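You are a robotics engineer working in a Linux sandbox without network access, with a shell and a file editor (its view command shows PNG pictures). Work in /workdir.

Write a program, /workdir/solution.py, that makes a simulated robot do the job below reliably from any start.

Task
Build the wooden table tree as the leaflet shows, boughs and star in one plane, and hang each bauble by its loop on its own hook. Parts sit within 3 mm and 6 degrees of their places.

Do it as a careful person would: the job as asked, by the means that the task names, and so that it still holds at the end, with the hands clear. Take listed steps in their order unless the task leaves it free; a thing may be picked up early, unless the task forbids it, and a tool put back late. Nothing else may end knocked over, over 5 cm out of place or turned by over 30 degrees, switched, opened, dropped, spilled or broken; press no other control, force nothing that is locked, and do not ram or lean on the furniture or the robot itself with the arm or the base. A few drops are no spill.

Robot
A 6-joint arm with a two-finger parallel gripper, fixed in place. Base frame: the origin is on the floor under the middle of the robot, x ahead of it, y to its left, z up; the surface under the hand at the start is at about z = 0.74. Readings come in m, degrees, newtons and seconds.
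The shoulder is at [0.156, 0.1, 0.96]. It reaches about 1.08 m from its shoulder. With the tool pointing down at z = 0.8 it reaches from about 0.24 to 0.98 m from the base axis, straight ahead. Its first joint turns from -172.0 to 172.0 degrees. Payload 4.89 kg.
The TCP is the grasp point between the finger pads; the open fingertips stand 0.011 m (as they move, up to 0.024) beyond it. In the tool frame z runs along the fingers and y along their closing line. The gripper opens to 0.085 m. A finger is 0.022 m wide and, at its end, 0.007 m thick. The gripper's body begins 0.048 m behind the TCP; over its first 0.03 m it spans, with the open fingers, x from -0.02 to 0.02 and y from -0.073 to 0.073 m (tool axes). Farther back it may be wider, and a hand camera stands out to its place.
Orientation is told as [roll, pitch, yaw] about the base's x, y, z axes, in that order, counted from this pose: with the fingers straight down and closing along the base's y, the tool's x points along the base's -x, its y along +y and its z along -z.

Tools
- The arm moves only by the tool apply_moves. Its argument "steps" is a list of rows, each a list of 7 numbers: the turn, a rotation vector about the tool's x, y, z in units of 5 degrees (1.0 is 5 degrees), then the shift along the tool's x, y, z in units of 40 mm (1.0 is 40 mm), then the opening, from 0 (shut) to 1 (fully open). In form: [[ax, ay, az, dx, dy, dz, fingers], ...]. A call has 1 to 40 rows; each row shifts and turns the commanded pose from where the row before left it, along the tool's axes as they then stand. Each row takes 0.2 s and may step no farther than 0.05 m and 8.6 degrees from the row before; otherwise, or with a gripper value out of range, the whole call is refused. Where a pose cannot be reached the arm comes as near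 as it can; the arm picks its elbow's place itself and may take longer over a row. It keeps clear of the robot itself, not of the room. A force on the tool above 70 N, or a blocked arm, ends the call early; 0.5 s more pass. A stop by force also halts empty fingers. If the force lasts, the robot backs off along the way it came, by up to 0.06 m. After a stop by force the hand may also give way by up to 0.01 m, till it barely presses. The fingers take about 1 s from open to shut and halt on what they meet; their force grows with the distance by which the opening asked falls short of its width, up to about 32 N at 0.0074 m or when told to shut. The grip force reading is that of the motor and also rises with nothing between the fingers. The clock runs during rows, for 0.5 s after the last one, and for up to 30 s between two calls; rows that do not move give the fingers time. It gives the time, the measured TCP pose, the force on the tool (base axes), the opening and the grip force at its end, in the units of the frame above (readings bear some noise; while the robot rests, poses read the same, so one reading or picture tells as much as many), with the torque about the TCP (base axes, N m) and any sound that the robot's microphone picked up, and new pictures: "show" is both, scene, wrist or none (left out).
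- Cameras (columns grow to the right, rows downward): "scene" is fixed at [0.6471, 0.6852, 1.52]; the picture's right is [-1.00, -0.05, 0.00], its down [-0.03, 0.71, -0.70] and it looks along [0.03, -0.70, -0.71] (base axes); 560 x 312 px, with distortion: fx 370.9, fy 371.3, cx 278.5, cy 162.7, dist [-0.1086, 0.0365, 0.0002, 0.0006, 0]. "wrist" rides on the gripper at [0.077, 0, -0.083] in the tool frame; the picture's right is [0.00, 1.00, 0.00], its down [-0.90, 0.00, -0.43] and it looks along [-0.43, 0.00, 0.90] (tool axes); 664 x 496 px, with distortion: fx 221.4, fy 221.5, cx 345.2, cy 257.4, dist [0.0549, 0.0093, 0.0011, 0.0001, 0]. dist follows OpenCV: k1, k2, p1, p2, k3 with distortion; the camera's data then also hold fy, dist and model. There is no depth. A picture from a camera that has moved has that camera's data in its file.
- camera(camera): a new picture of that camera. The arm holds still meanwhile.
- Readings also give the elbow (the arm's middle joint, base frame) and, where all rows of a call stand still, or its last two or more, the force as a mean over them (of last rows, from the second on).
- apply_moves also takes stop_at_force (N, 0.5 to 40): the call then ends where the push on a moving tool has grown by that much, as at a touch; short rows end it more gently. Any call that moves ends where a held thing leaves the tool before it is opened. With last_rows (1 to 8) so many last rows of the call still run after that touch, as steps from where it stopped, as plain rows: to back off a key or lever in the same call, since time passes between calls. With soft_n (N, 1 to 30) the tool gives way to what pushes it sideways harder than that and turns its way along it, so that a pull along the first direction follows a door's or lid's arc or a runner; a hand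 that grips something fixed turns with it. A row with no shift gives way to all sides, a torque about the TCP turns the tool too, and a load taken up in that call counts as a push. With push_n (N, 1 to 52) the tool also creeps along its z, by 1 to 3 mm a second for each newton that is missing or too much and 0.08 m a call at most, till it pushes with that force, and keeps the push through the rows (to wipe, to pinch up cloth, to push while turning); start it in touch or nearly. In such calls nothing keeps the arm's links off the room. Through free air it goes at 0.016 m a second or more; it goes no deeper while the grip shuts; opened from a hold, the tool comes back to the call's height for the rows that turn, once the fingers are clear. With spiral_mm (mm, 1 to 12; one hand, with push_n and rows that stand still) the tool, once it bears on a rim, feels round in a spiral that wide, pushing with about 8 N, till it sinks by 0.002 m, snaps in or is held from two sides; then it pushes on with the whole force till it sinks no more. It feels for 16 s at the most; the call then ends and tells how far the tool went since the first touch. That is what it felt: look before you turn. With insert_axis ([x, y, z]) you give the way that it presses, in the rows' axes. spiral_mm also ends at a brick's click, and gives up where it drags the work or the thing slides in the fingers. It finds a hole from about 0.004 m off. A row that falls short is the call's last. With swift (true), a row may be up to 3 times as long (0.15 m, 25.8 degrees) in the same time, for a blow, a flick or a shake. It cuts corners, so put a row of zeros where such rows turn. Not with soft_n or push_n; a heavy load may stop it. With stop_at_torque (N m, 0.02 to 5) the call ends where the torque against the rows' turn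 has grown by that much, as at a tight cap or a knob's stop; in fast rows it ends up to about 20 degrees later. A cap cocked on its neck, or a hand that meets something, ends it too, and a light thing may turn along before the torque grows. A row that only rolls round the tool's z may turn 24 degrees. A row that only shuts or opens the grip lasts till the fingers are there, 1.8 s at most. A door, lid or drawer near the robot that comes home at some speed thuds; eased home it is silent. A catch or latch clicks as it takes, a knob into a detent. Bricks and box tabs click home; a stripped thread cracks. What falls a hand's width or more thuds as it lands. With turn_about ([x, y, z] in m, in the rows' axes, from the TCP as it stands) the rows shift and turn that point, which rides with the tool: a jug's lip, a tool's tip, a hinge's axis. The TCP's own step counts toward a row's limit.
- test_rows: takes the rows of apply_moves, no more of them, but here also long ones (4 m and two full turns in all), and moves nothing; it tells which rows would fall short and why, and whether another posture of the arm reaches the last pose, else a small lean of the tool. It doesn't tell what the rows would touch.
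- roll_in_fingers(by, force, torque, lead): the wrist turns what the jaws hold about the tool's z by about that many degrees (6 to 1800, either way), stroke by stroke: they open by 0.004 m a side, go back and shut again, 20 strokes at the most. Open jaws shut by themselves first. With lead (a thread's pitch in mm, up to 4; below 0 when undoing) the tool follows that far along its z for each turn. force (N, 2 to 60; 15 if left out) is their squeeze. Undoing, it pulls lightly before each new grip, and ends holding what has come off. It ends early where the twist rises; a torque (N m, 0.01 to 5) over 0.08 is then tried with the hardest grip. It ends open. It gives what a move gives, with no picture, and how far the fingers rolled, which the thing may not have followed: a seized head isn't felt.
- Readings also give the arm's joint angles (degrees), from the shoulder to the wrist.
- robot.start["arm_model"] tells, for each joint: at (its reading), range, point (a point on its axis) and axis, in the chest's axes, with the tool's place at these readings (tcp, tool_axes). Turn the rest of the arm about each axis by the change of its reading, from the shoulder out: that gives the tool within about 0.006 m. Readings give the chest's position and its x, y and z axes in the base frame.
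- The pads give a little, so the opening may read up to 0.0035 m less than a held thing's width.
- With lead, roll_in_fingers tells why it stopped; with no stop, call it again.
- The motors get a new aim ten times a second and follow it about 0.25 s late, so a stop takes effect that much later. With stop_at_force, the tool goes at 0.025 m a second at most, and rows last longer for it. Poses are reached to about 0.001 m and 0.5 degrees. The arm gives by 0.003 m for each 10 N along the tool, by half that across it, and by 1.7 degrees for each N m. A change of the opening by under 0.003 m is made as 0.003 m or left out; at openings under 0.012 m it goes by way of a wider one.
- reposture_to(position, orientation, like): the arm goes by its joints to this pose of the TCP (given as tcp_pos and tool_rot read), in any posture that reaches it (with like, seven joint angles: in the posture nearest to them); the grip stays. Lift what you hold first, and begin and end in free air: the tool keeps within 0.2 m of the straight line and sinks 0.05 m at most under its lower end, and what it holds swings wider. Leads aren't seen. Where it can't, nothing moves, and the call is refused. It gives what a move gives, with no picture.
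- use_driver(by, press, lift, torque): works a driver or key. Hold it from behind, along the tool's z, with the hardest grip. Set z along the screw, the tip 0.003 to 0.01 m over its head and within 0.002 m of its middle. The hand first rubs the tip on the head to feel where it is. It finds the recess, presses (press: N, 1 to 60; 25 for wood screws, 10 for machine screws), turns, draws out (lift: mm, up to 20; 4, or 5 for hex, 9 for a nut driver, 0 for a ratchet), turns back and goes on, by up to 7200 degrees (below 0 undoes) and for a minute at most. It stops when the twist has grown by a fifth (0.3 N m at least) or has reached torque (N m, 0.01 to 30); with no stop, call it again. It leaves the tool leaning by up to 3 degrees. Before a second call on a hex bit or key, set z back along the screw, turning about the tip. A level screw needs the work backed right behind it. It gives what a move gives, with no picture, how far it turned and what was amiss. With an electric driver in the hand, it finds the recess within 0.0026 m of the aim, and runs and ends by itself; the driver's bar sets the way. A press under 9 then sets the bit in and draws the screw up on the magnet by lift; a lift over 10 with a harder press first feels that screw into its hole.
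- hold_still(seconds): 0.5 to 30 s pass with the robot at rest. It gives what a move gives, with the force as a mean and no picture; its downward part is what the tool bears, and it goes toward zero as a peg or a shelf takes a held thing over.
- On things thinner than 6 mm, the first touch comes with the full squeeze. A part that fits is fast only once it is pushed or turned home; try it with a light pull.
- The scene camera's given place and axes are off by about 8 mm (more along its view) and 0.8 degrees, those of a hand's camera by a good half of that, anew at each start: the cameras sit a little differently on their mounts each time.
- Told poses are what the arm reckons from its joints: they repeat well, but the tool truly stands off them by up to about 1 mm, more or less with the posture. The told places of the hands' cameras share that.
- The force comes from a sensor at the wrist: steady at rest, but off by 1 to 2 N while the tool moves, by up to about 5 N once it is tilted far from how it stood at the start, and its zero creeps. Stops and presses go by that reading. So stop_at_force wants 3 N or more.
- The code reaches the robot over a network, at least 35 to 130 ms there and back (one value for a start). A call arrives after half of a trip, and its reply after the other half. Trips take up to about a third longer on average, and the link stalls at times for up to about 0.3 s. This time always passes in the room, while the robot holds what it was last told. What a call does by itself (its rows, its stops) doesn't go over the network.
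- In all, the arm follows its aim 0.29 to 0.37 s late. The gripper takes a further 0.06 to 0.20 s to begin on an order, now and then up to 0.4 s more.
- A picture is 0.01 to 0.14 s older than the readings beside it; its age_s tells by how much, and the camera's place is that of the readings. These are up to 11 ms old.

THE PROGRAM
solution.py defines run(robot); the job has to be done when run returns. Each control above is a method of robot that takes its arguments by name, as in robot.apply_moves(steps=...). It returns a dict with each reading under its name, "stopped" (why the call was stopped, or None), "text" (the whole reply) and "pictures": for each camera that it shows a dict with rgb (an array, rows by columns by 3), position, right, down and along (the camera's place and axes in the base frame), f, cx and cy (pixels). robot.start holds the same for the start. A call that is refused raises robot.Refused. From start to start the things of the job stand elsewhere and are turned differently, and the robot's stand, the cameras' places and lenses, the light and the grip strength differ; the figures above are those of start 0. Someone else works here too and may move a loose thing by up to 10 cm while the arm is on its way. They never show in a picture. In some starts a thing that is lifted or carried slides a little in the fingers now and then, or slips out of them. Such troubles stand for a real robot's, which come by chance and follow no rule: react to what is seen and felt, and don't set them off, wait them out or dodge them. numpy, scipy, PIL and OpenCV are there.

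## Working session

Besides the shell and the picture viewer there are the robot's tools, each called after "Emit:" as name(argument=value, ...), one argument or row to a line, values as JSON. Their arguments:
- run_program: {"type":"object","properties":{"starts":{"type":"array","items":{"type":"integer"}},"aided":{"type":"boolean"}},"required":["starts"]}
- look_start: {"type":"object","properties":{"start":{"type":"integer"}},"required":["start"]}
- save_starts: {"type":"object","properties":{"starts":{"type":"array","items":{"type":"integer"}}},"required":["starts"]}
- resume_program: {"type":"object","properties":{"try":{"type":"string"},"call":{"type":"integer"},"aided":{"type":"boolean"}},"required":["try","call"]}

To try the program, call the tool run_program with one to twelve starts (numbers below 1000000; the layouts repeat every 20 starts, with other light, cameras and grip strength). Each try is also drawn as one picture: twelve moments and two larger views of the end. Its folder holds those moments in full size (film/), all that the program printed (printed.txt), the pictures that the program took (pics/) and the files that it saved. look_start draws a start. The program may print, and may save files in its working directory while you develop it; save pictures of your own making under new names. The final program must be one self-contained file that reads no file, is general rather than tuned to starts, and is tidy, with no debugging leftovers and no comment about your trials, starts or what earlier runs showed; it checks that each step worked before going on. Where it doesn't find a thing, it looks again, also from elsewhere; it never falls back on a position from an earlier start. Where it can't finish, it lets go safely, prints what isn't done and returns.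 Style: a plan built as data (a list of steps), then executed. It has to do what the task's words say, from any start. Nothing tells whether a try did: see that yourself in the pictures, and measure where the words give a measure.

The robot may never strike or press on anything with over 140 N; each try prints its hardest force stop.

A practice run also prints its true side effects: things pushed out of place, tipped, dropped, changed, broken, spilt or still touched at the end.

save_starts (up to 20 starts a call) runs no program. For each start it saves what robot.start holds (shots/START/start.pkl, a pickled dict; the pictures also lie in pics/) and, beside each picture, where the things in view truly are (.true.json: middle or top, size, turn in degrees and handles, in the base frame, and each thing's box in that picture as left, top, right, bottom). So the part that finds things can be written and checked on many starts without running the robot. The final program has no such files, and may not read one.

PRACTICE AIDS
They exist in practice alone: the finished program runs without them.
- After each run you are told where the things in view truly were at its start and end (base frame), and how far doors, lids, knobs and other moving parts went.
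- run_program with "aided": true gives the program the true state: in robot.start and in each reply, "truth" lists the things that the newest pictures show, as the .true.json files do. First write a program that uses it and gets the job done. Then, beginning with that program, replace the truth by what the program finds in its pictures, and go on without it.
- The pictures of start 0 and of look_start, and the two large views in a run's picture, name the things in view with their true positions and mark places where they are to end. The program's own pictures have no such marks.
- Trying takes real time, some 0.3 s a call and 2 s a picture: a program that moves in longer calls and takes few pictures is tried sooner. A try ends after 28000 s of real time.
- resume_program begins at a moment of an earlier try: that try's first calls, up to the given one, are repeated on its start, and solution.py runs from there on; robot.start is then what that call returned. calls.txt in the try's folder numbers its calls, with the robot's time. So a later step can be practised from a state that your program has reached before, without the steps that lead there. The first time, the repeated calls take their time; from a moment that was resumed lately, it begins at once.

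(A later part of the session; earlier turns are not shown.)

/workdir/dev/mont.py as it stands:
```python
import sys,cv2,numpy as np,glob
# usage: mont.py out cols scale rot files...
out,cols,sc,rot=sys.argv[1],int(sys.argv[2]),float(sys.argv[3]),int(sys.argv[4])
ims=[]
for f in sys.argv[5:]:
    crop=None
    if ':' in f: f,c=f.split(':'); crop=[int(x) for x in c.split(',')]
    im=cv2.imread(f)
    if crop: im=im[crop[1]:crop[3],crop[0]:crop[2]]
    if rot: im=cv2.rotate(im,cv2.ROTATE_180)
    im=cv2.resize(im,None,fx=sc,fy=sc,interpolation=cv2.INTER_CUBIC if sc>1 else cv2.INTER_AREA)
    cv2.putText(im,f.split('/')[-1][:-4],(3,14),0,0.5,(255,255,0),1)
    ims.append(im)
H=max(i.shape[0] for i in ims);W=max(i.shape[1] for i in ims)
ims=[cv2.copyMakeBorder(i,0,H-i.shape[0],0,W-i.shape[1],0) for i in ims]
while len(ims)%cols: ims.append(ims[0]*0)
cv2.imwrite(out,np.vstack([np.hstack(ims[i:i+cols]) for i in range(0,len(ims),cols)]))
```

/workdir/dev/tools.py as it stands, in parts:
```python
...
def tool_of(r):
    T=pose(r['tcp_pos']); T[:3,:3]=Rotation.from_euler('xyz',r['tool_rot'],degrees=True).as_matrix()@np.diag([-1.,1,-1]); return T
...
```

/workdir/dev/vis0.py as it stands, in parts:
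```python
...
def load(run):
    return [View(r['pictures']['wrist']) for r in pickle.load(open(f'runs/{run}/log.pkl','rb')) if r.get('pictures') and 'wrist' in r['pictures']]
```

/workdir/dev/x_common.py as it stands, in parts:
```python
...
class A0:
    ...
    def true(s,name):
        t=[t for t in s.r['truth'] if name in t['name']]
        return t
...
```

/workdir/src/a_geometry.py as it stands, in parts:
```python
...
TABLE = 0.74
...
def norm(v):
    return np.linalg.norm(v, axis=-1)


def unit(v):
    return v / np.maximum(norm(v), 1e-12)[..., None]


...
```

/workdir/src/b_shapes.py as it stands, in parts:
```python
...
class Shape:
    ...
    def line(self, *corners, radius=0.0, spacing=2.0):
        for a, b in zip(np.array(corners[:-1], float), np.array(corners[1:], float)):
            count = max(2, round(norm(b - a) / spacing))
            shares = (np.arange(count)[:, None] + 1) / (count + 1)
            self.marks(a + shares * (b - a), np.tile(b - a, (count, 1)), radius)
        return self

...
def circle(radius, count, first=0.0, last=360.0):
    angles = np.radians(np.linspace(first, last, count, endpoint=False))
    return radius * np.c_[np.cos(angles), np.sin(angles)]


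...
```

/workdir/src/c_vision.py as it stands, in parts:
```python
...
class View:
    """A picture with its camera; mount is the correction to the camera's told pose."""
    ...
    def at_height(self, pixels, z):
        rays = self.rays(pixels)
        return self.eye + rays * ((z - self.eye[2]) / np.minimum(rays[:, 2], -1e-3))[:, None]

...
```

View /workdir/runs/006_start0/film.png

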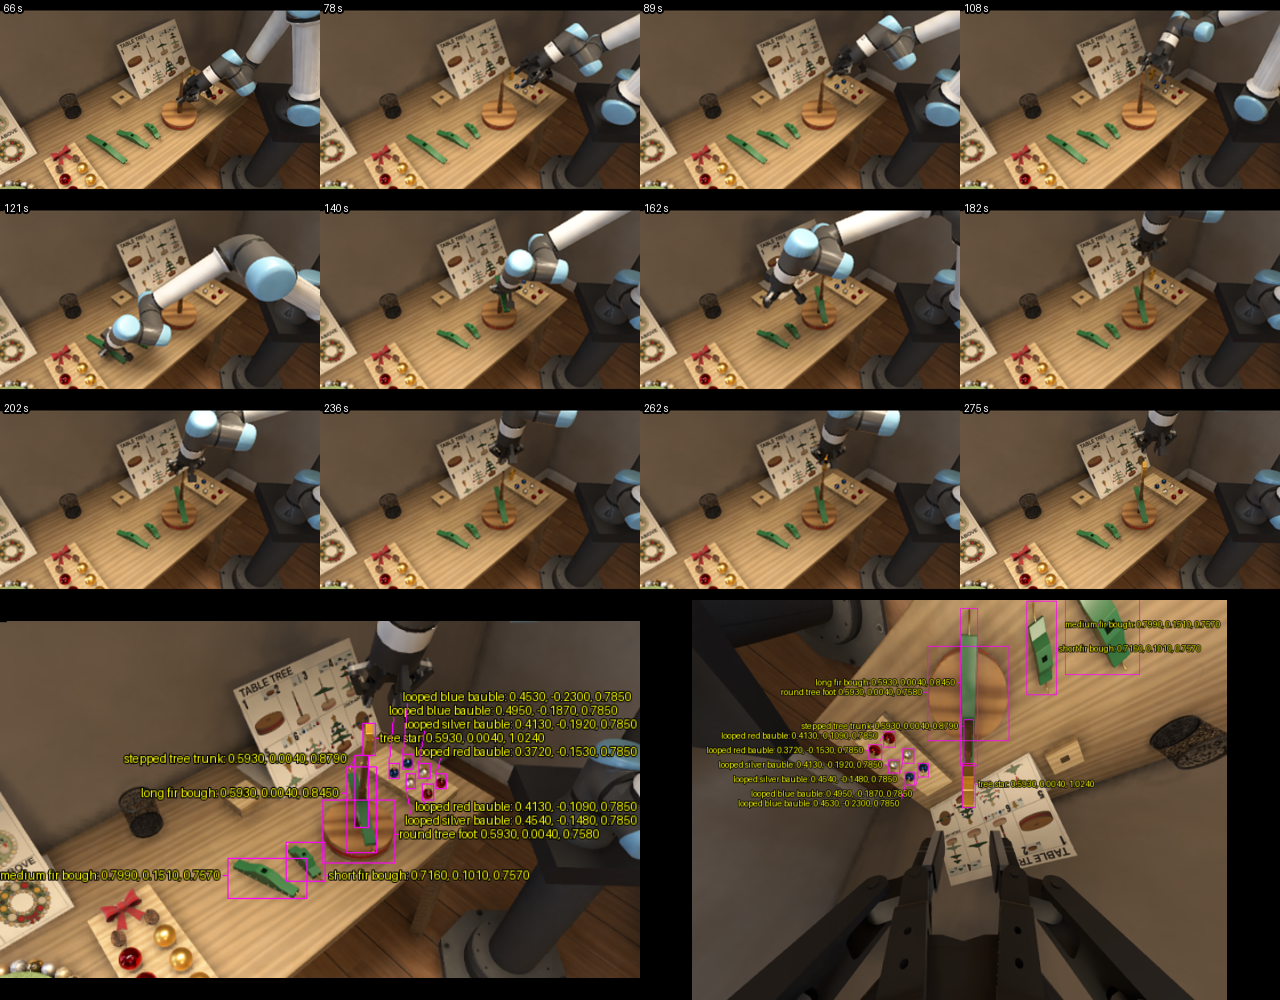

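```bash
cd /workdir
tail -8 runs/006_start0/printed.txt | cut -c1-260; python3 - <<'E'
import json,pickle
t=json.load(open('shots/0/pics/000_scene.true.json'))
print(type(t)); 
for x in (t if isinstance(t,list) else t['things']): print(x)
s=pickle.load(open('shots/0/start.pkl','rb'))
print(s.keys()); print(s['arm_model'])
for r in pickle.load(open('runs/006_start0/log.pkl','rb')):
    if r.get('stopped') and 'blocked' in r['stopped']: print(r['n'],r['tcp_pos'],r['tool_rot'],r['joint angles'],r['elbow'],r['text'][:600])
E
```

```text
#90 t=263.2 at [ 592.7    5.7 1068.9] err [-0.15  0.18 -0.73] [-0.25 -0.05  0.05] F [-0.2, -0.2, 1.3] T [0.08, -0.01, 0.05] gap 0.014 31.8 None {'hardest press of base, trunk or arm so far': '68 N', 'stops so far': 3}
trunk [592.37   5.09 746.12] yaw 9.41 up [0.04 0.15] 1.0 [2.24 2.45 0.3  0.59 0.57 1.  ]
#92 t=267.1 at [ 593.     5.3 1041.7] err [ 0.19 -0.21  0.07] [ 0.25 -0.04 -0.01] F [0.9, 0.1, 1.0] T [0.02, 0.14, -0.03] gap 0.014 31.9 None {'hardest press of base, trunk or arm so far': '68 N', 'stops so far': 3}
rel [  0.23  -0.02 244.07]
#93 t=268.4 at [ 593.     5.3 1041.8] err [0. 0. 0.] [-0. -0. -0.] F [0.7, 0.3, 0.7] T [-0.02, 0.11, -0.01] gap 0.014 32.1 None {'mean force': [0.77, 0.25, 0.9], 'hardest press of base, trunk or arm so far': '68 N', 'stops so far': 3}
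#94 t=269.9 at [ 593.     5.3 1041.8] err [0. 0. 0.] [-0. -0. -0.] F [0.7, 0.4, 1.0] T [0.0, 0.1, -0.02] gap 0.0344 0.0 None {'mean force': [0.81, 0.28, 1.0], 'hardest press of base, trunk or arm so far': '68 N', 'stops so far': 3}
left at [593.     4.85 990.28] yaw -80.60 up [ 0.04 -0.24]
placed [592.5    5.28 988.84] yaw -79.46 up [0.58 0.59] 0.91 [0.84 0.51 0.85 0.45 0.57 1.23]
<class 'dict'>
{'name': 'round tree foot', 'centre': [0.592, 0.003, 0.758], 'size': [0.17, 0.17, 0.036], 'yaw': 9.0, 'tilt': 0, 'foot_top_z': [0.74, 0.776], 'box': [283, 156, 345, 210]}
{'name': 'stepped tree trunk', 'centre': [0.887, -0.088, 0.878], 'size': [0.02, 0.02, 0.266], 'yaw': -131.0, 'tilt': 0, 'foot_top_z': [0.745, 1.011], 'box': [199, 80, 218, 155]}
{'name': 'tree star', 'centre': [0.521, -0.253, 0.802], 'size': [0.057, 0.014, 0.073], 'yaw': -133.0, 'tilt': 0, 'foot_top_z': [0.766, 0.839], 'box': [329, 102, 344, 123]}
{'name': 'long fir bough', 'centre': [0.908, 0.205, 0.757], 'size': [0.273, 0.024, 0.034], 'yaw': 148.0, 'tilt': 0, 'foot_top_z': [0.74, 0.774], 'box': [147, 214, 228, 269]}
{'name': 'looped red bauble', 'centre': [0.413, -0.109, 0.785], 'size': [0.028, 0.028, 0.047], 'yaw': -133.0, 'tilt': 0, 'foot_top_z': [0.762, 0.809], 'box': [369, 142, 379, 156]}
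{'name': 'looped red bauble', 'centre': [0.372, -0.153, 0.785], 'size': [0.028, 0.028, 0.047], 'yaw': -133.0, 'tilt': 0, 'foot_top_z': [0.762, 0.809], 'box': [381, 133, 390, 146]}
{'name': 'medium fir bough', 'centre': [0.799, 0.151, 0.757], 'size': [0.209, 0.024, 0.034], 'yaw': -26.0, 'tilt': 0, 'foot_top_z': [0.74, 0.774], 'box': [199, 207, 268, 242]}
{'name': 'looped silver bauble', 'centre': [0.454, -0.148, 0.785], 'size': [0.028, 0.028, 0.047], 'yaw': -133.0, 'tilt': 0, 'foot_top_z': [0.762, 0.809], 'box': [355, 133, 363, 146]}
{'name': 'looped silver bauble', 'centre': [0.413, -0.192, 0.785], 'size': [0.028, 0.028, 0.047], 'yaw': -133.0, 'tilt': 0, 'foot_top_z': [0.762, 0.809], 'box': [366, 124, 376, 137]}
{'name': 'short fir bough', 'centre': [0.716, 0.101, 0.757], 'size': [0.145, 0.024, 0.034], 'yaw': -49.0, 'tilt': 0, 'foot_top_z': [0.74, 0.774], 'box': [250, 193, 284, 227]}
{'name': 'looped blue bauble', 'centre': [0.495, -0.187, 0.785], 'size': [0.028, 0.028, 0.047], 'yaw': -133.0, 'tilt': 0, 'foot_top_z': [0.762, 0.809], 'box': [340, 124, 349, 137]}
{'name': 'looped blue bauble', 'centre': [0.453, -0.23, 0.785], 'size': [0.028, 0.028, 0.047], 'yaw': -133.0, 'tilt': 0, 'foot_top_z': [0.762, 0.809], 'box': [352, 116, 361, 129]}
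{'name': 'dimpled bauble board', 'centre': [0.454, -0.19, 0.753], 'size': [0.116, 0.25, 0.026], 'yaw': -133.0, 'tilt': 0, 'foot_top_z': [0.74, 0.766], 'box': [314, 111, 402, 171]}
{'name': 'tree leaflet', 'centre': [0.724, -0.321, 0.873], 'size': [0.42, 0.193, 0.265], 'yaw': -131.0, 'tilt': 0, 'foot_top_z': [0.74, 1.005], 'box': [203, 14, 333, 157]}
dict_keys(['stopped', 'text', 'time', 'tcp_pos', 'tool_rot', 'contact_force', 'wrist_torque', 'finger_gap', 'finger_force', 'joint angles', 'elbow', 'chest position', 'chest axes', 'pictures', 'arm_model'])
{'at': [-43.83, -4.29, 0.0, 104.32, 100.06, 90.07, -43.88], 'range': [[-170.0, 170.0], [-95.0, 112.0], [0.0, 0.0], [2.0, 164.0], [-66.0, 273.0], [-170.0, 170.0], [-175.0, 175.0]], 'point': [[0.06, 0.0, 0.0], [0.1556, 0.0996, 0.0], [0.1556, 0.0996, 0.0], [0.0419, 0.027, 0.4238], [0.3204, -0.2403, 0.3555], [0.4083, -0.1487, 0.3555], [0.4804, -0.218, 0.2555]], 'axis': [[0.0, 0.0, 1.0], [0.6925, 0.7214, 0.0], [0.0, 0.0, 0.0], [0.6925, 0.7214, 0.0], [-0.6925, -0.7214, 0.0], [-0.7214, 0.6925, -0.0003], [-0.0006, -0.0011, -1.0]], 'slides': [False, False, False, False, False, False, False], 'tcp': [0.4803, -0.2182, 0.1135], 'tool_axes': [[-1.0, -0.0008, 0.0006], [-0.0008, 1.0, -0.0011], [-0.0006, -0.0011, -1.0]]}
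29 [0.7847, 0.1629, 0.836] [1.1, -26.3, -26.4] [6.5, 39.9, 0.0, 94.2, 157.2, 103.0, 30.0] [0.3301, 0.0382, 1.2859] time: 165.4
tcp_pos: [0.7847, 0.1629, 0.836]
tool_rot: [1.1, -26.3, -26.4]
contact_force: [-0.7, -1.0, 1.3]
wrist_torque: [0.13, -0.01, 0.06]
finger_gap: 0.0445
finger_force: 0.1
joint angles: [6.5, 39.9, 0.0, 94.2, 157.2, 103.0, 30.0]
elbow: [0.3301, 0.0382, 1.2859]
joints allow a turn about the tool's z of: [140.0, -200.0]
the forearm leant on something, up to 71 N
chest position: [0.0001, 0.0001, 0.96]
chest axes: [[1.0, 0.0, 0.0001], [0.0, 1.0, -0.0001], [-0.0001, 0.0001, 1.0]]
hardest press of base, trunk or arm so far: 68 N
stops so far: 1
stopped in row 3: the arm was blocked (forearm o
58 [0.713, 0.1063, 0.8599] [0.1, -19.6, -49.1] [3.2, 30.6, 0.0, 100.8, 143.8, 105.3, 50.6] [0.2759, 0.019, 1.326] time: 209.4
tcp_pos: [0.713, 0.1063, 0.8599]
tool_rot: [0.1, -19.6, -49.1]
contact_force: [-0.1, -0.7, 1.7]
wrist_torque: [0.13, 0.05, 0.03]
finger_gap: 0.0437
finger_force: 0.1
joint angles: [3.2, 30.6, 0.0, 100.8, 143.8, 105.3, 50.6]
elbow: [0.2759, 0.019, 1.326]
joints allow a turn about the tool's z of: [120.0, -220.0]
the forearm leant on something, up to 30 N
chest position: [0.0002, 0.0, 0.96]
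chest axes: [[1.0, 0.0, 0.0001], [0.0, 1.0, 0.0], [-0.0001, 0.0, 1.0]]
hardest press of base, trunk or arm so far: 68 N
stops so far: 2
stopped in row 6: the arm was blocked (forearm on something 
59 [0.7157, 0.1147, 0.8677] [1.1, -20.3, -49.3] [4.0, 30.2, 0.0, 100.6, 144.1, 105.5, 51.2] [0.273, 0.0222, 1.3269] time: 211.3
tcp_pos: [0.7157, 0.1147, 0.8677]
tool_rot: [1.1, -20.3, -49.3]
contact_force: [0.0, -0.1, 0.9]
wrist_torque: [0.05, 0.05, 0.0]
finger_gap: 0.0437
finger_force: 0.0
joint angles: [4.0, 30.2, 0.0, 100.6, 144.1, 105.5, 51.2]
elbow: [0.273, 0.0222, 1.3269]
joints allow a turn about the tool's z of: [120.0, -220.0]
the forearm leant on something, up to 68 N
chest position: [0.0003, 0.0, 0.96]
chest axes: [[1.0, 0.0, 0.0], [0.0, 1.0, 0.0], [0.0, 0.0, 1.0]]
hardest press of base, trunk or arm so far: 68 N
stops so far: 3
stopped in row 3: the arm was blocked (forearm on something outside
```

```bash
cd /workdir; cat > dev/lay.py <<'E'
import json,glob,numpy as np,cv2
def truth(n):
    out={}
    for f in sorted(glob.glob(f'/workdir/shots/{n}/pics/*.true.json')):
        t=json.load(open(f))
        for x in t['things']: out[(x['name'],tuple(x['centre']))]=x
    return list(out.values())
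if __name__=='__main__':
    ims=[]
    for n in range(20):
        im=np.full((400,330,3),255,np.uint8); P=lambda p:(int(15+p[0]*250),int(200-p[1]*250))
        cv2.circle(im,P((0.06,0)),15,(0,0,0),1)
        for x in truth(n):
            c=np.array(x['centre'][:2]); a=np.radians(x['yaw']); u=np.array([np.cos(a),np.sin(a)]); v=np.array([-u[1],u[0]]); s=x['size']
            col=(0,140,0) if 'bough' in x['name'] else (0,0,255) if 'red' in x['name'] else (255,0,0) if 'blue' in x['name'] else (0,160,220) if 'star' in x['name'] else (90,90,90)
            if 'foot' in x['name']:
                cv2.circle(im,P(c),21,(0,90,160),1); cv2.line(im,P(c-u*.085),P(c+u*.085),(0,90,160)); cv2.line(im,P(c-v*.085),P(c+v*.085),(0,90,160))
            else: cv2.polylines(im,[np.array([P(c+i*u*s[0]/2+j*v*s[1]/2) for i,j in((1,1),(1,-1),(-1,-1),(-1,1))])],True,col,1)
        cv2.putText(im,str(n),(5,20),0,0.7,(0,0,0),2); cv2.rectangle(im,(0,0),(329,399),(200,200,200)); ims.append(im)
    cv2.imwrite('/workdir/v/a.png',np.vstack([np.hstack(ims[i:i+5]) for i in range(0,20,5)]))
    for n in range(20): print(n,len(truth(n)),sorted({x['name'] for x in truth(n)}-{x['name'] for x in truth(0)}),sorted({x['name'] for x in truth(0)}-{x['name'] for x in truth(n)}))
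E
python3 dev/lay.py; python3 -c "
import json;t=json.load(open('shots/0/pics/000_scene.true.json'));print({k:v for k,v in t.items() if k!='things'})"
```

```text
0 14 [] []
1 15 ['trunk holder block'] []
2 15 ['trunk holder block'] []
3 13 [] ['tree leaflet']
4 14 [] []
5 15 ['trunk holder block'] []
6 14 [] []
7 14 [] []
8 12 [] ['dimpled bauble board', 'tree leaflet']
9 13 [] ['tree leaflet']
10 12 [] ['dimpled bauble board', 'tree leaflet']
11 12 [] ['dimpled bauble board', 'tree leaflet']
12 14 [] []
13 15 ['trunk holder block'] []
14 14 [] []
15 13 [] ['tree leaflet']
16 12 [] ['dimpled bauble board', 'tree leaflet']
17 14 ['trunk holder block'] ['tree leaflet']
18 15 ['trunk holder block'] []
19 15 ['capless gold bauble', 'trunk holder block'] ['dimpled bauble board', 'tree leaflet']
{'time_s': 0.0}
```

View /workdir/v/a.png

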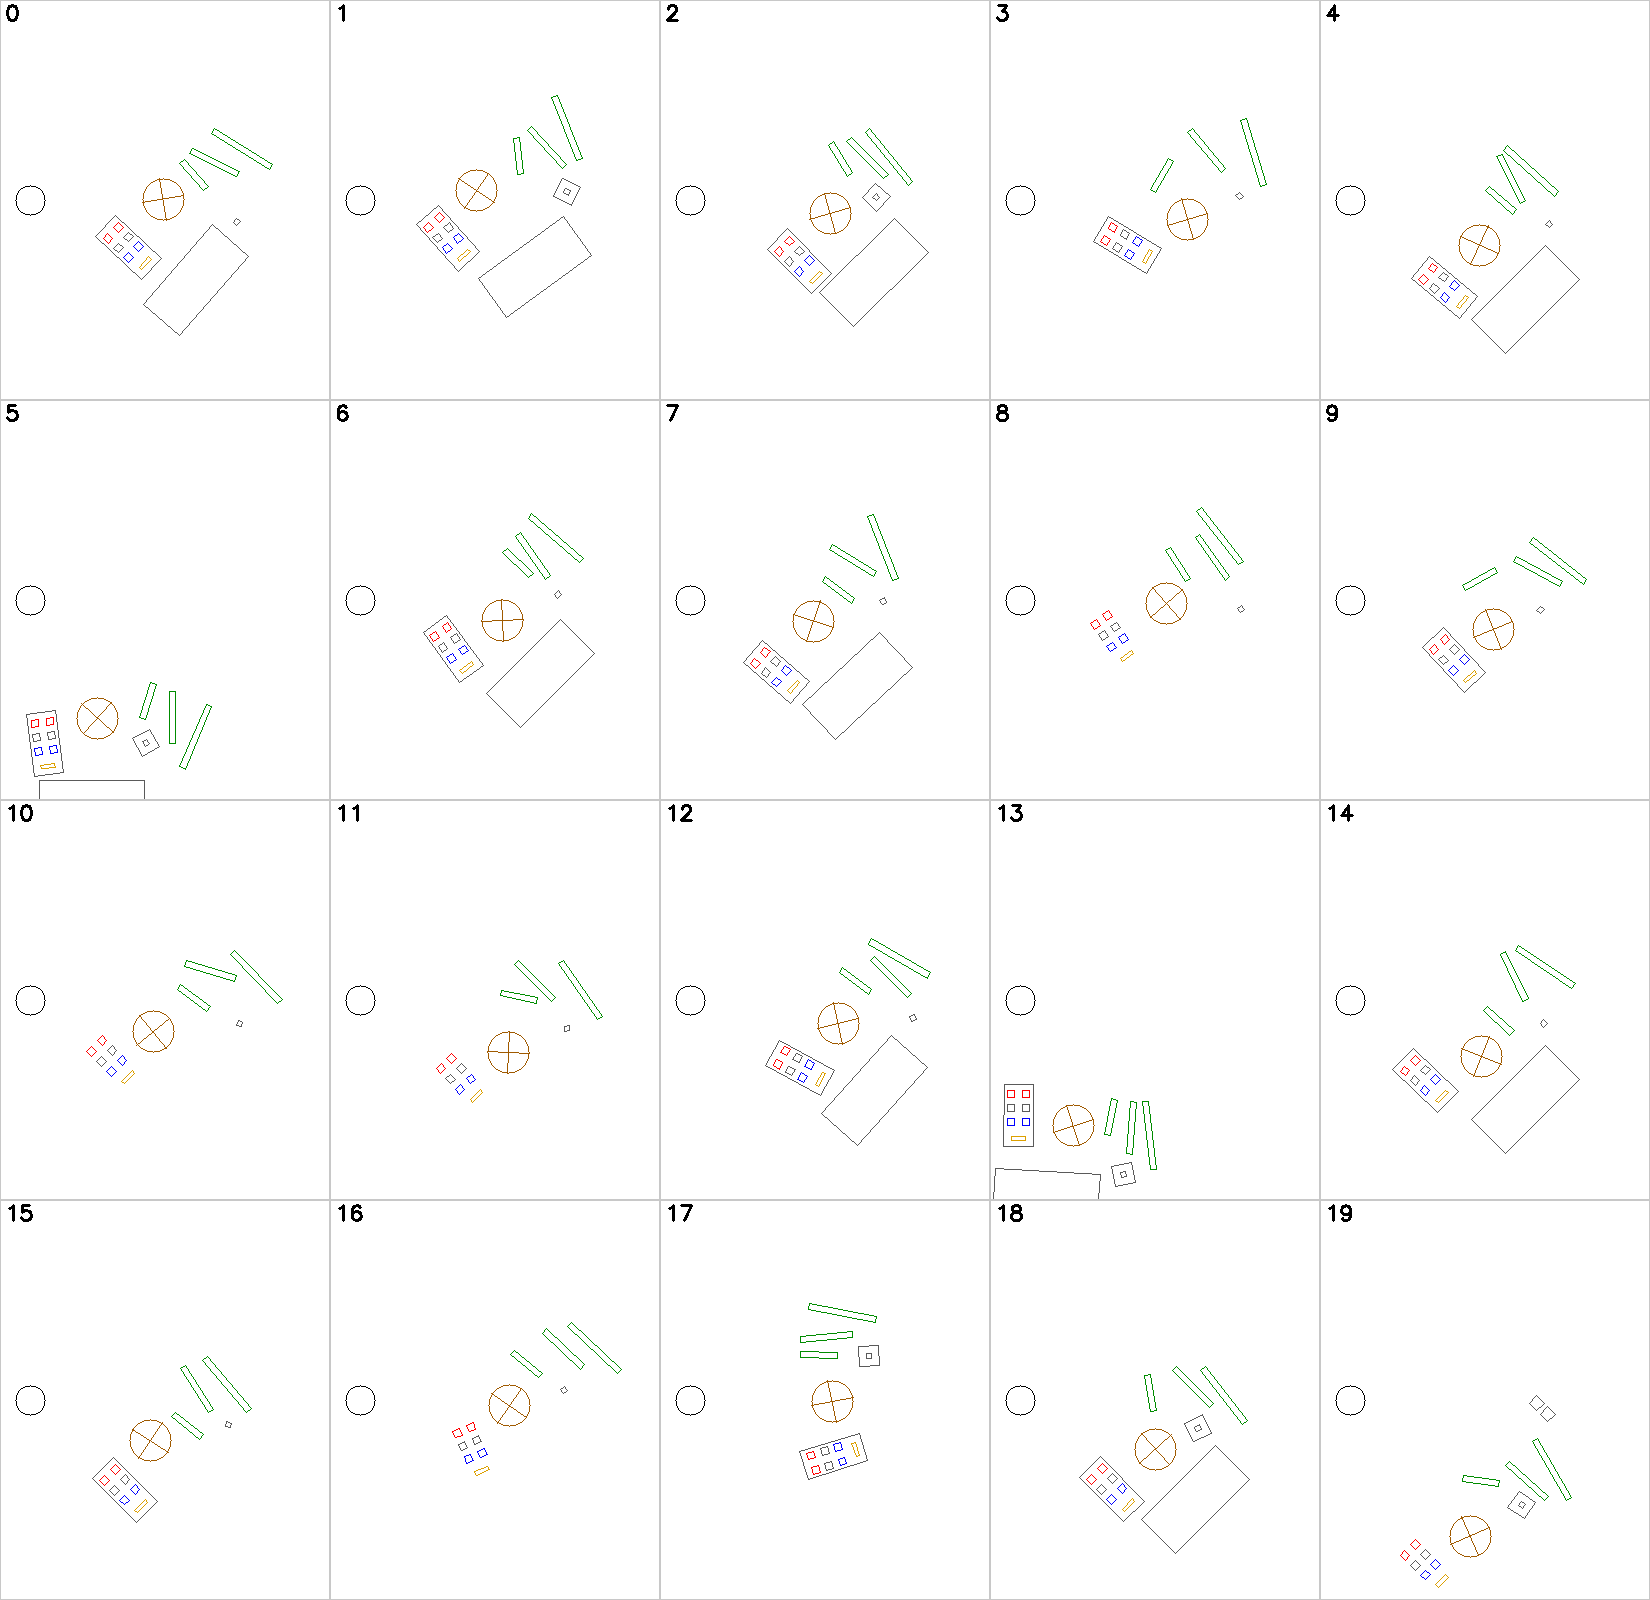

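```bash
cd /workdir; cat > dev/t8.py <<'E'
exec(open('dev/tools.py').read())
from lay import truth
for n in range(20):
    s=pickle.load(open(f'shots/{n}/start.pkl','rb')); t=truth(n); F=[x for x in t if 'foot' in x['name']][0]['centre']; L=[x for x in t if 'leaflet' in x['name']]
    p=s['tcp_pos']; sc=s['pictures']['scene']; v=View(sc); c=v.at_height([v.middle],TABLE)[0]
    az=lambda p:round(math.degrees(math.atan2(p[1],p[0]-0.06))); r=lambda p:round(math.hypot(p[0]-0.06,p[1]),2)
    print(n,'tcp',az(p),r(p),p[2],s['tool_rot'],'foot',az(F),r(F),'scene',np.round(sc['position'],2),az(c),r(c),round(norm(c[:2]-F[:2]),2),s['chest position'],s['arm_model']['point'][0],s['finger_gap'],s['joint angles'][0],s['joint angles'][-2:])
E
python3 dev/t8.py
```

```text
0 tcp -27 0.47 1.0735 [-0.1, 0.0, 0.1] foot 0 0.53 scene [0.65 0.69 1.52] -8 0.63 0.13 [0.0002, 0.0, 0.96] [0.06, 0.0, 0.0] 0.0851 -43.8 [90.1, -43.9]
1 tcp -19 0.56 0.9928 [-0.1, 0.0, 0.1] foot 5 0.47 scene [-0.03 -0.27  1.4 ] 8 0.65 0.19 [-0.0001, -0.0, 0.9601] [0.06, 0.0, 0.0] 0.0853 -32.4 [90.1, -32.4]
2 tcp -22 0.51 0.9918 [0.1, 0.0, 0.0] foot -6 0.56 scene [0.81 0.61 1.53] -6 0.54 0.02 [0.0002, 0.0001, 0.96] [0.06, 0.0, 0.0] 0.0851 -37.7 [89.9, -37.7]
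3 tcp -42 0.51 1.0376 [0.0, 0.0, -0.1] foot -7 0.67 scene [0.8  0.67 1.66] -10 0.67 0.05 [-0.0001, 0.0001, 0.9599] [0.06, 0.0, 0.0] 0.0853 -57.4 [90.0, -57.3]
4 tcp -47 0.58 1.075 [0.0, 0.0, 0.0] foot -19 0.55 scene [0.66 0.45 1.56] -15 0.58 0.05 [0.0001, -0.0, 0.96] [0.06, 0.0, 0.0] 0.0853 -60.5 [90.0, -60.5]
5 tcp -77 0.61 1.0467 [-0.1, 0.1, 0.0] foot -60 0.54 scene [ 1.24 -0.06  1.8 ] -63 0.63 0.09 [-0.0002, 0.0001, 0.9599] [0.06, 0.0, 0.0] 0.0852 -89.9 [90.1, -89.9]
6 tcp -35 0.55 1.0388 [0.0, 0.0, 0.0] foot -8 0.57 scene [0.79 0.61 1.54] -6 0.58 0.02 [0.0001, 0.0, 0.96] [0.06, 0.0, 0.0] 0.085 -49.4 [90.0, -49.4]
7 tcp -24 0.51 1.0473 [0.0, 0.1, 0.1] foot -10 0.5 scene [0.76 0.85 1.83] -8 0.58 0.08 [0.0001, 0.0001, 0.9599] [0.06, 0.0, 0.0] 0.0851 -39.4 [90.0, -39.5]
8 tcp 56 0.4 1.0742 [0.0, 0.0, 0.0] foot -1 0.59 scene [0.56 0.73 1.54] -3 0.5 0.09 [0.0, -0.0001, 0.96] [0.06, 0.0, 0.0] 0.0851 37.0 [90.0, 37.0]
9 tcp -8 0.39 1.0123 [-0.1, 0.0, 0.1] foot -12 0.59 scene [0.57 0.74 1.49] -14 0.65 0.07 [-0.0001, -0.0, 0.96] [0.06, 0.0, 0.0] 0.0852 -28.4 [90.0, -28.5]
10 tcp 22 0.5 1.0832 [0.1, 0.1, 0.0] foot -14 0.51 scene [-0.35 -0.32  1.66] -11 0.69 0.18 [0.0002, -0.0001, 0.9599] [0.06, 0.0, 0.0] 0.0852 6.3 [89.9, 6.3]
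11 tcp 45 0.55 1.0473 [0.0, 0.0, 0.0] foot -20 0.63 scene [-0.14 -0.34  1.5 ] 3 0.71 0.27 [-0.0001, -0.0, 0.9601] [0.06, 0.0, 0.0] 0.0853 31.0 [90.0, 31.0]
12 tcp -29 0.55 1.0476 [0.0, 0.0, 0.0] foot -9 0.6 scene [0.77 0.94 1.68] -13 0.67 0.08 [-0.0002, 0.0001, 0.9599] [0.06, 0.0, 0.0] 0.0852 -43.0 [90.0, -43.0]
13 tcp -71 0.49 1.0142 [0.0, 0.0, 0.0] foot -67 0.55 scene [ 0.82 -0.03  1.44] -72 0.63 0.1 [-0.0, -0.0001, 0.9601] [0.06, 0.0, 0.0] 0.0851 -86.5 [90.0, -86.5]
14 tcp -24 0.49 1.0835 [0.0, 0.0, 0.1] foot -23 0.57 scene [-0.09 -0.45  1.37] -6 0.62 0.19 [-0.0001, 0.0001, 0.9599] [0.06, 0.0, 0.0] 0.0853 -39.4 [90.0, -39.4]
15 tcp -12 0.5 1.0934 [0.0, 0.0, 0.0] foot -19 0.51 scene [0.88 0.5  1.48] -19 0.55 0.04 [0.0002, 0.0001, 0.9601] [0.06, 0.0, 0.0] 0.0852 -27.5 [90.0, -27.5]
16 tcp 36 0.59 1.0619 [0.0, 0.1, 0.1] foot -2 0.6 scene [0.78 0.71 1.58] -4 0.69 0.1 [-0.0001, 0.0001, 0.9601] [0.06, 0.0, 0.0] 0.0851 22.5 [89.9, 22.4]
17 tcp -7 0.49 1.043 [0.0, 0.0, 0.1] foot -1 0.57 scene [0.01 0.82 1.69] -1 0.68 0.11 [0.0001, -0.0, 0.96] [0.06, 0.0, 0.0] 0.0852 -23.3 [90.0, -23.4]
18 tcp -32 0.53 1.0264 [0.0, 0.1, -0.1] foot -20 0.58 scene [0.76 0.97 1.6 ] -29 0.64 0.11 [-0.0001, 0.0002, 0.9603] [0.06, 0.0, 0.0] 0.0851 -46.4 [90.0, -46.4]
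19 tcp -20 0.5 1.0533 [-0.2, -0.1, 0.0] foot -49 0.73 scene [-0.24 -0.55  1.92] -34 0.75 0.19 [0.0001, -0.0001, 0.9598] [0.06, 0.0, 0.0] 0.0851 -36.0 [90.1, -35.9]
```

```bash
cd /workdir; python3 dev/mont.py v/a.png 4 0.85 0 $(for i in 0 1 2 3 4 5 6 7 8 9 10 11 12 13 14 15 16 17 18 19; do echo shots/$i/pics/000_scene.png; done)
```

```text
(no output)
```

View /workdir/v/a.png

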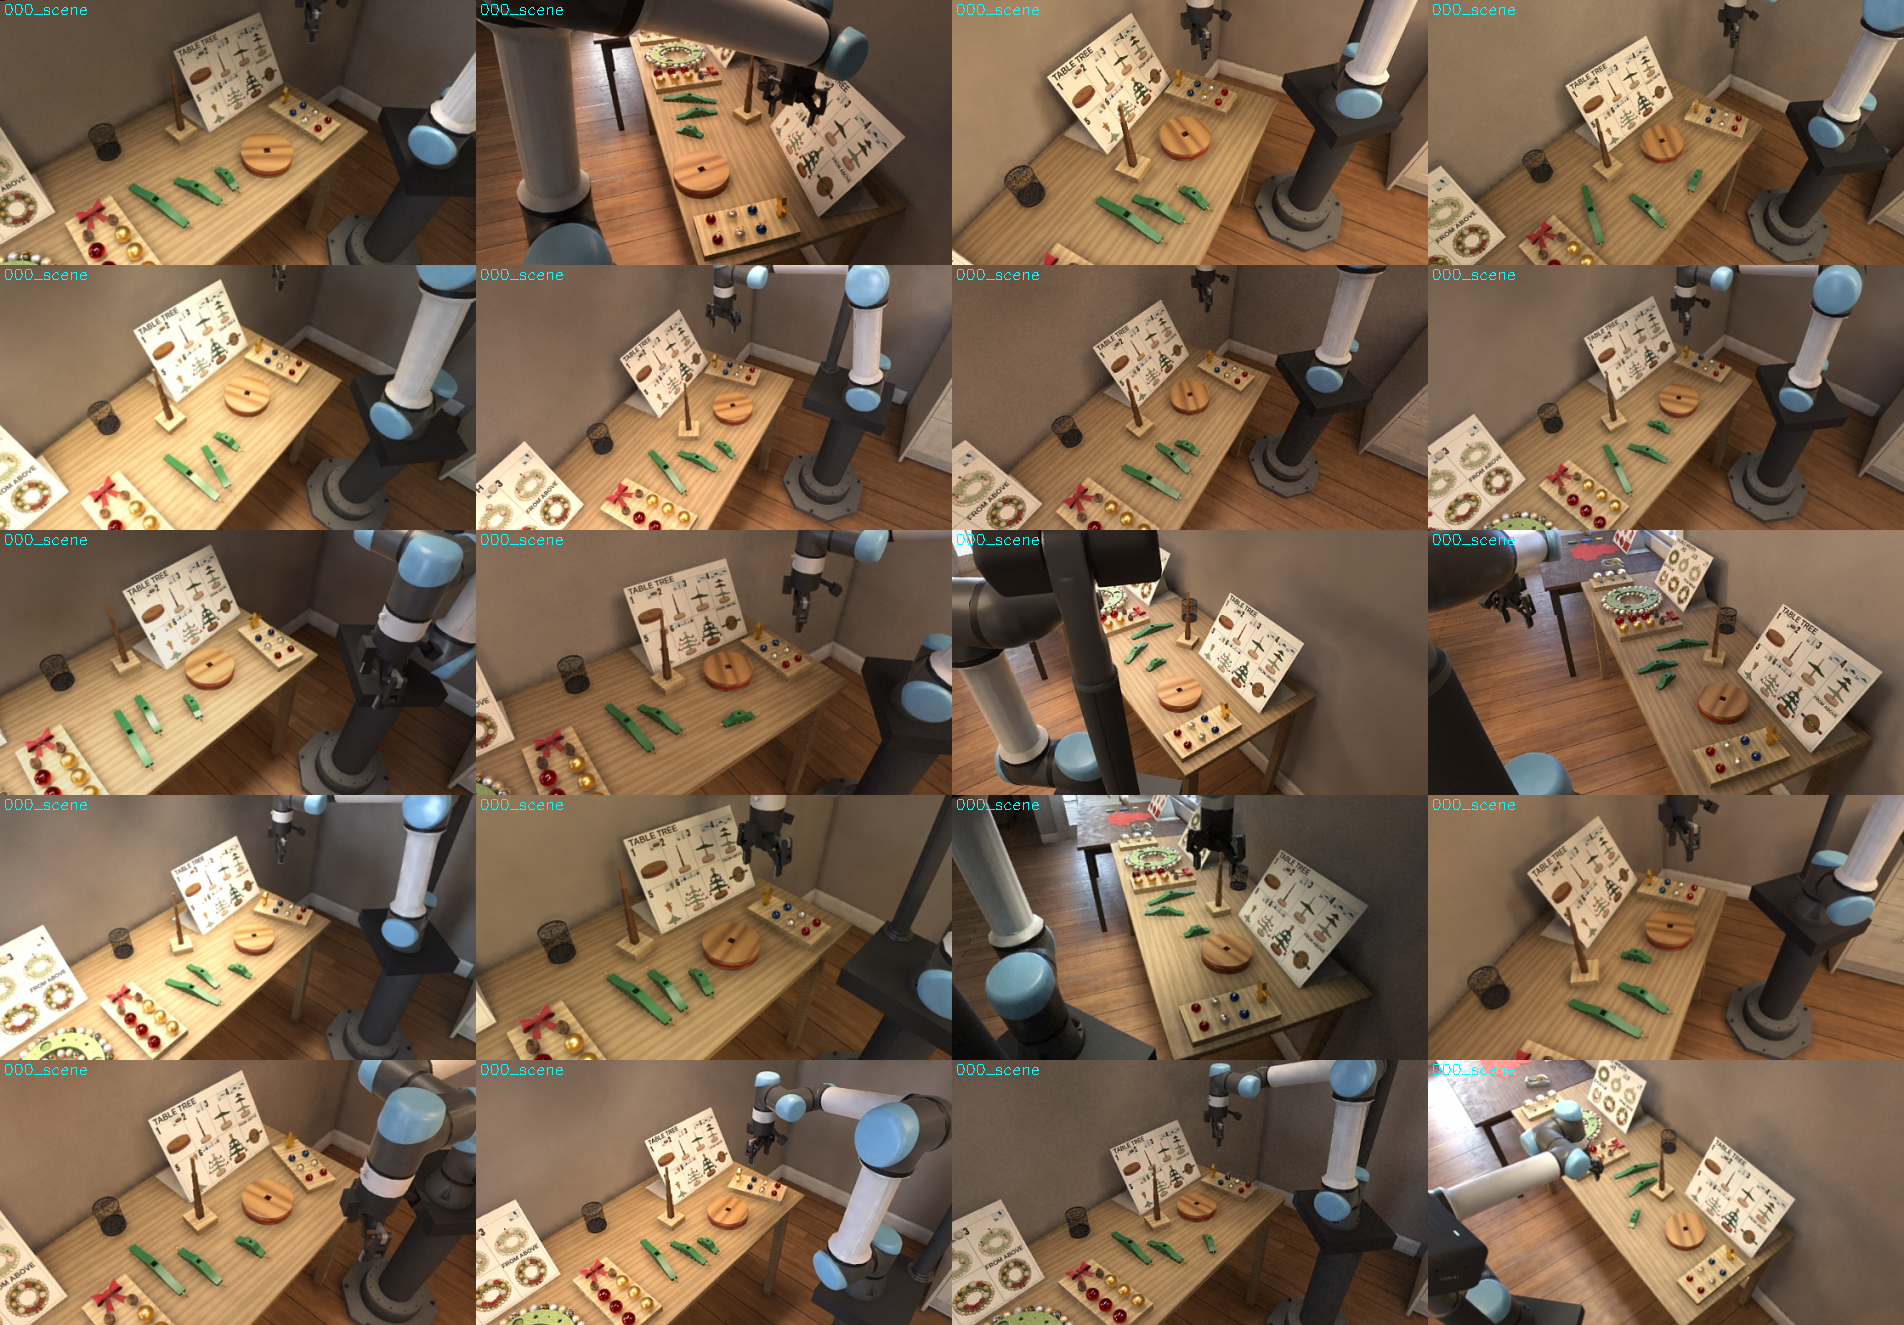

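```bash
cd /workdir; cat > src/e_room.py <<'E'


# ---------------------------------------------------------------- where the arm can go

SHOULDER = np.array([0.06, 0.0, 0.96])  # on the first joint's axis
UPPER_ARM, FOREARM, SIDE_STEP, WRIST_LINK, HAND_LENGTH = 0.425, 0.392, 0.134, 0.1, 0.242
JOINT_LOW = np.array([-165, -90, 14, -60, 25, -168])
JOINT_HIGH = np.array([165, 108, 152, 266, 155, 168])


def posture(poses):
    """For each tool pose: the joint angles, and points along the arm from the elbow to the wrist."""
    x, y, z, place = np.moveaxis(poses[:, :3], 2, 0)
    wrist = place - HAND_LENGTH * z - SHOULDER
    swing = np.arctan2(wrist[:, 1], wrist[:, 0]) - np.arcsin(np.minimum(SIDE_STEP / norm(wrist[:, :2]), 1))
    out = np.c_[np.cos(swing), np.sin(swing), 0 * swing]
    side = np.cross(Z, out)
    link = unit(np.cross(z, side))
    end = wrist - WRIST_LINK * link - SIDE_STEP * side
    bend = np.arccos(np.clip((norm(end) ** 2 - UPPER_ARM ** 2 - FOREARM ** 2) / (2 * UPPER_ARM * FOREARM), -1, 1))
    lift = (np.arctan2(np.sum(end * out, 1), end[:, 2])
            - np.arctan2(FOREARM * np.sin(bend), UPPER_ARM + FOREARM * np.cos(bend)))
    elbow = UPPER_ARM * (np.sin(lift)[:, None] * out + np.cos(lift)[:, None] * Z)
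    joints = np.c_[swing, lift, bend, lift + bend - np.arctan2(-link[:, 2], np.sum(link * out, 1)),
                   np.arccos(np.sum(z * side, 1)), np.arctan2(np.sum(y * link, 1), -np.sum(x * link, 1))]
    chain = [elbow, end, end - 0.02 * side, end + SIDE_STEP * side, wrist + 0.01 * link, wrist - 0.02 * z, wrist + 0.09 * z]
    return np.degrees(joints), SHOULDER + np.stack(chain, 1)
E
cat > dev/t9.py <<'E'
exec(open('dev/tools.py').read())
L=pickle.load(open('runs/006_start0/log.pkl','rb'))
top=np.array([0.5926,0.0048,1.012])
for r in L:
    if 'tcp_pos' not in r: continue
    j,c=posture(tool_of(r)[None]); c=c[0]
    t=np.linspace(0,1,50)[:,None]; d=[norm(a+(b-a)*t-top).min()*1000 for a,b in zip(c[:-1],c[1:])]
    if min(d)<75 or r.get('n',0)%20==0: print(r.get('n'),(j[0]-np.delete(r['joint angles'],2)).round(1),(c[0]-r['elbow'])*1000,np.round(d),'BLOCK' if r['stopped'] and 'blocked' in r['stopped'] else '', [k for k in r if 'leant' in k])
E
python3 dev/t9.py
```

```text
None [ 0.   0.   0.  -0.   0.1  0.1] [ 0.2  -6.96  0.09] [276. 275. 275. 262. 262. 183.]  []
20 [-0. -0.  0. -0.  0. -0.] [-0.54 -7.06 -0.42] [167. 167. 167. 187. 187. 106.]  []
28 [ 0.  -0.1  0.1 -0.  -0.   0. ] [ 0.5  -7.13  0.35] [ 59.  43.  43. 191. 230. 223.]  ['the forearm leant on something, up to 37 N']
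29 [ 0.  -0.1  0.  -0.  -0.  -0. ] [ 0.46 -7.31  0.39] [ 59.  43.  43. 191. 230. 223.] BLOCK ['the forearm leant on something, up to 71 N']
30 [ 0.   0.  -0.  -0.  -0.1 -0. ] [ 1.29 -7.06 -0.48] [ 59.  43.  43. 191. 230. 224.]  ['the forearm leant on something, up to 19 N']
31 [ 0.   0.   0.   0.1 -0.   0. ] [ 0.79 -7.04 -0.06] [ 59.  43.  43. 191. 230. 223.]  ['the forearm leant on something, up to 20 N']
32 [-0.   0.  -0.1 -0.1 -0.   0. ] [ 0.45 -7.15  0.4 ] [ 79.  66.  66. 198. 246. 226.]  ['the forearm leant on something, up to 20 N']
33 [ 0.   0.  -0.1  0.   0.   0. ] [ 0.58 -7.06  0.3 ] [ 79.  66.  66. 198. 246. 226.]  []
40 [-0.  -0.  -0.   0.1 -0.1 -0. ] [ 0.26 -7.3   0.13] [333. 333. 333. 344. 344. 254.]  []
58 [-0. -0.  0.  0.  0. -0.] [ 0.06 -7.05 -0.15] [ 64.  59.  59. 169. 196. 165.] BLOCK ['the forearm leant on something, up to 30 N']
59 [-0.1 -0.  -0.1  0.  -0.1  0. ] [ 0.25 -7.57  0.43] [ 71.  64.  64. 177. 205. 171.] BLOCK ['the forearm leant on something, up to 68 N']
60 [-0.1 -0.  -0.   0.  -0.1 -0.1] [ 0.2  -7.53  0.46] [ 71.  64.  64. 177. 205. 171.]  []
61 [-0.1 -0.  -0.   0.  -0.1 -0.1] [ 0.2  -7.53  0.46] [ 71.  64.  64. 177. 205. 171.]  []
80 [-0.1 -0.  -0.1  0.  -0.1  0. ] [-3.81 -6.41 -0.27] [304. 304. 182. 181. 205. 201.]  []
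```

```bash
cd /workdir; cat > dev/t9.py <<'E'
exec(open('dev/tools.py').read())
L=pickle.load(open('runs/006_start0/log.pkl','rb'))
top=np.array([0.5926,0.0048,1.012])
for r in L:
    if r.get('n') in (27,28,29,31,32,57,58,59,60,61,62):
        j,c=posture(tool_of(r)[None]); c=c[0]; a=unit(c[0]-c[1]); s=unit(c[3]-c[1]); u=np.cross(a,s)
        print(r['n'],np.array([a,s,u])@(top-c[1])*1000,u, [k for k in r if 'leant' in k])
E
python3 dev/t9.py; ls runs/006_start0/film; python3 dev/mont.py v/a.png 3 1.1 0 runs/006_start0/film/*.png
```

```text
27 [-46.12 -55.48 167.54] [-0.39 -0.04 -0.92] []
28 [ 14.8  -55.87  17.76] [-0.69 -0.08 -0.72] ['the forearm leant on something, up to 37 N']
29 [ 16.29 -55.64  18.1 ] [-0.69 -0.08 -0.72] ['the forearm leant on something, up to 71 N']
31 [ 15.3  -55.77  18.18] [-0.69 -0.08 -0.72] ['the forearm leant on something, up to 20 N']
32 [-13.05 -55.47  54.56] [-0.62 -0.07 -0.78] ['the forearm leant on something, up to 20 N']
57 [-96.13 -27.   169.83] [-0.39 -0.02 -0.92] []
58 [-52.42 -24.64  26.35] [-0.66 -0.04 -0.75] ['the forearm leant on something, up to 30 N']
59 [-54.68 -31.67  31.41] [-0.65 -0.04 -0.76] ['the forearm leant on something, up to 68 N']
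60 [-54.74 -31.77  31.37] [-0.65 -0.04 -0.76] []
61 [-54.74 -31.77  31.37] [-0.65 -0.04 -0.76] []
62 [-78.81 -31.93  78.96] [-0.56 -0.04 -0.83] []
00_66s.png
01_78s.png
02_89s.png
03_108s.png
04_121s.png
05_140s.png
06_162s.png
07_182s.png
08_202s.png
09_236s.png
10_262s.png
11_275s.png
```

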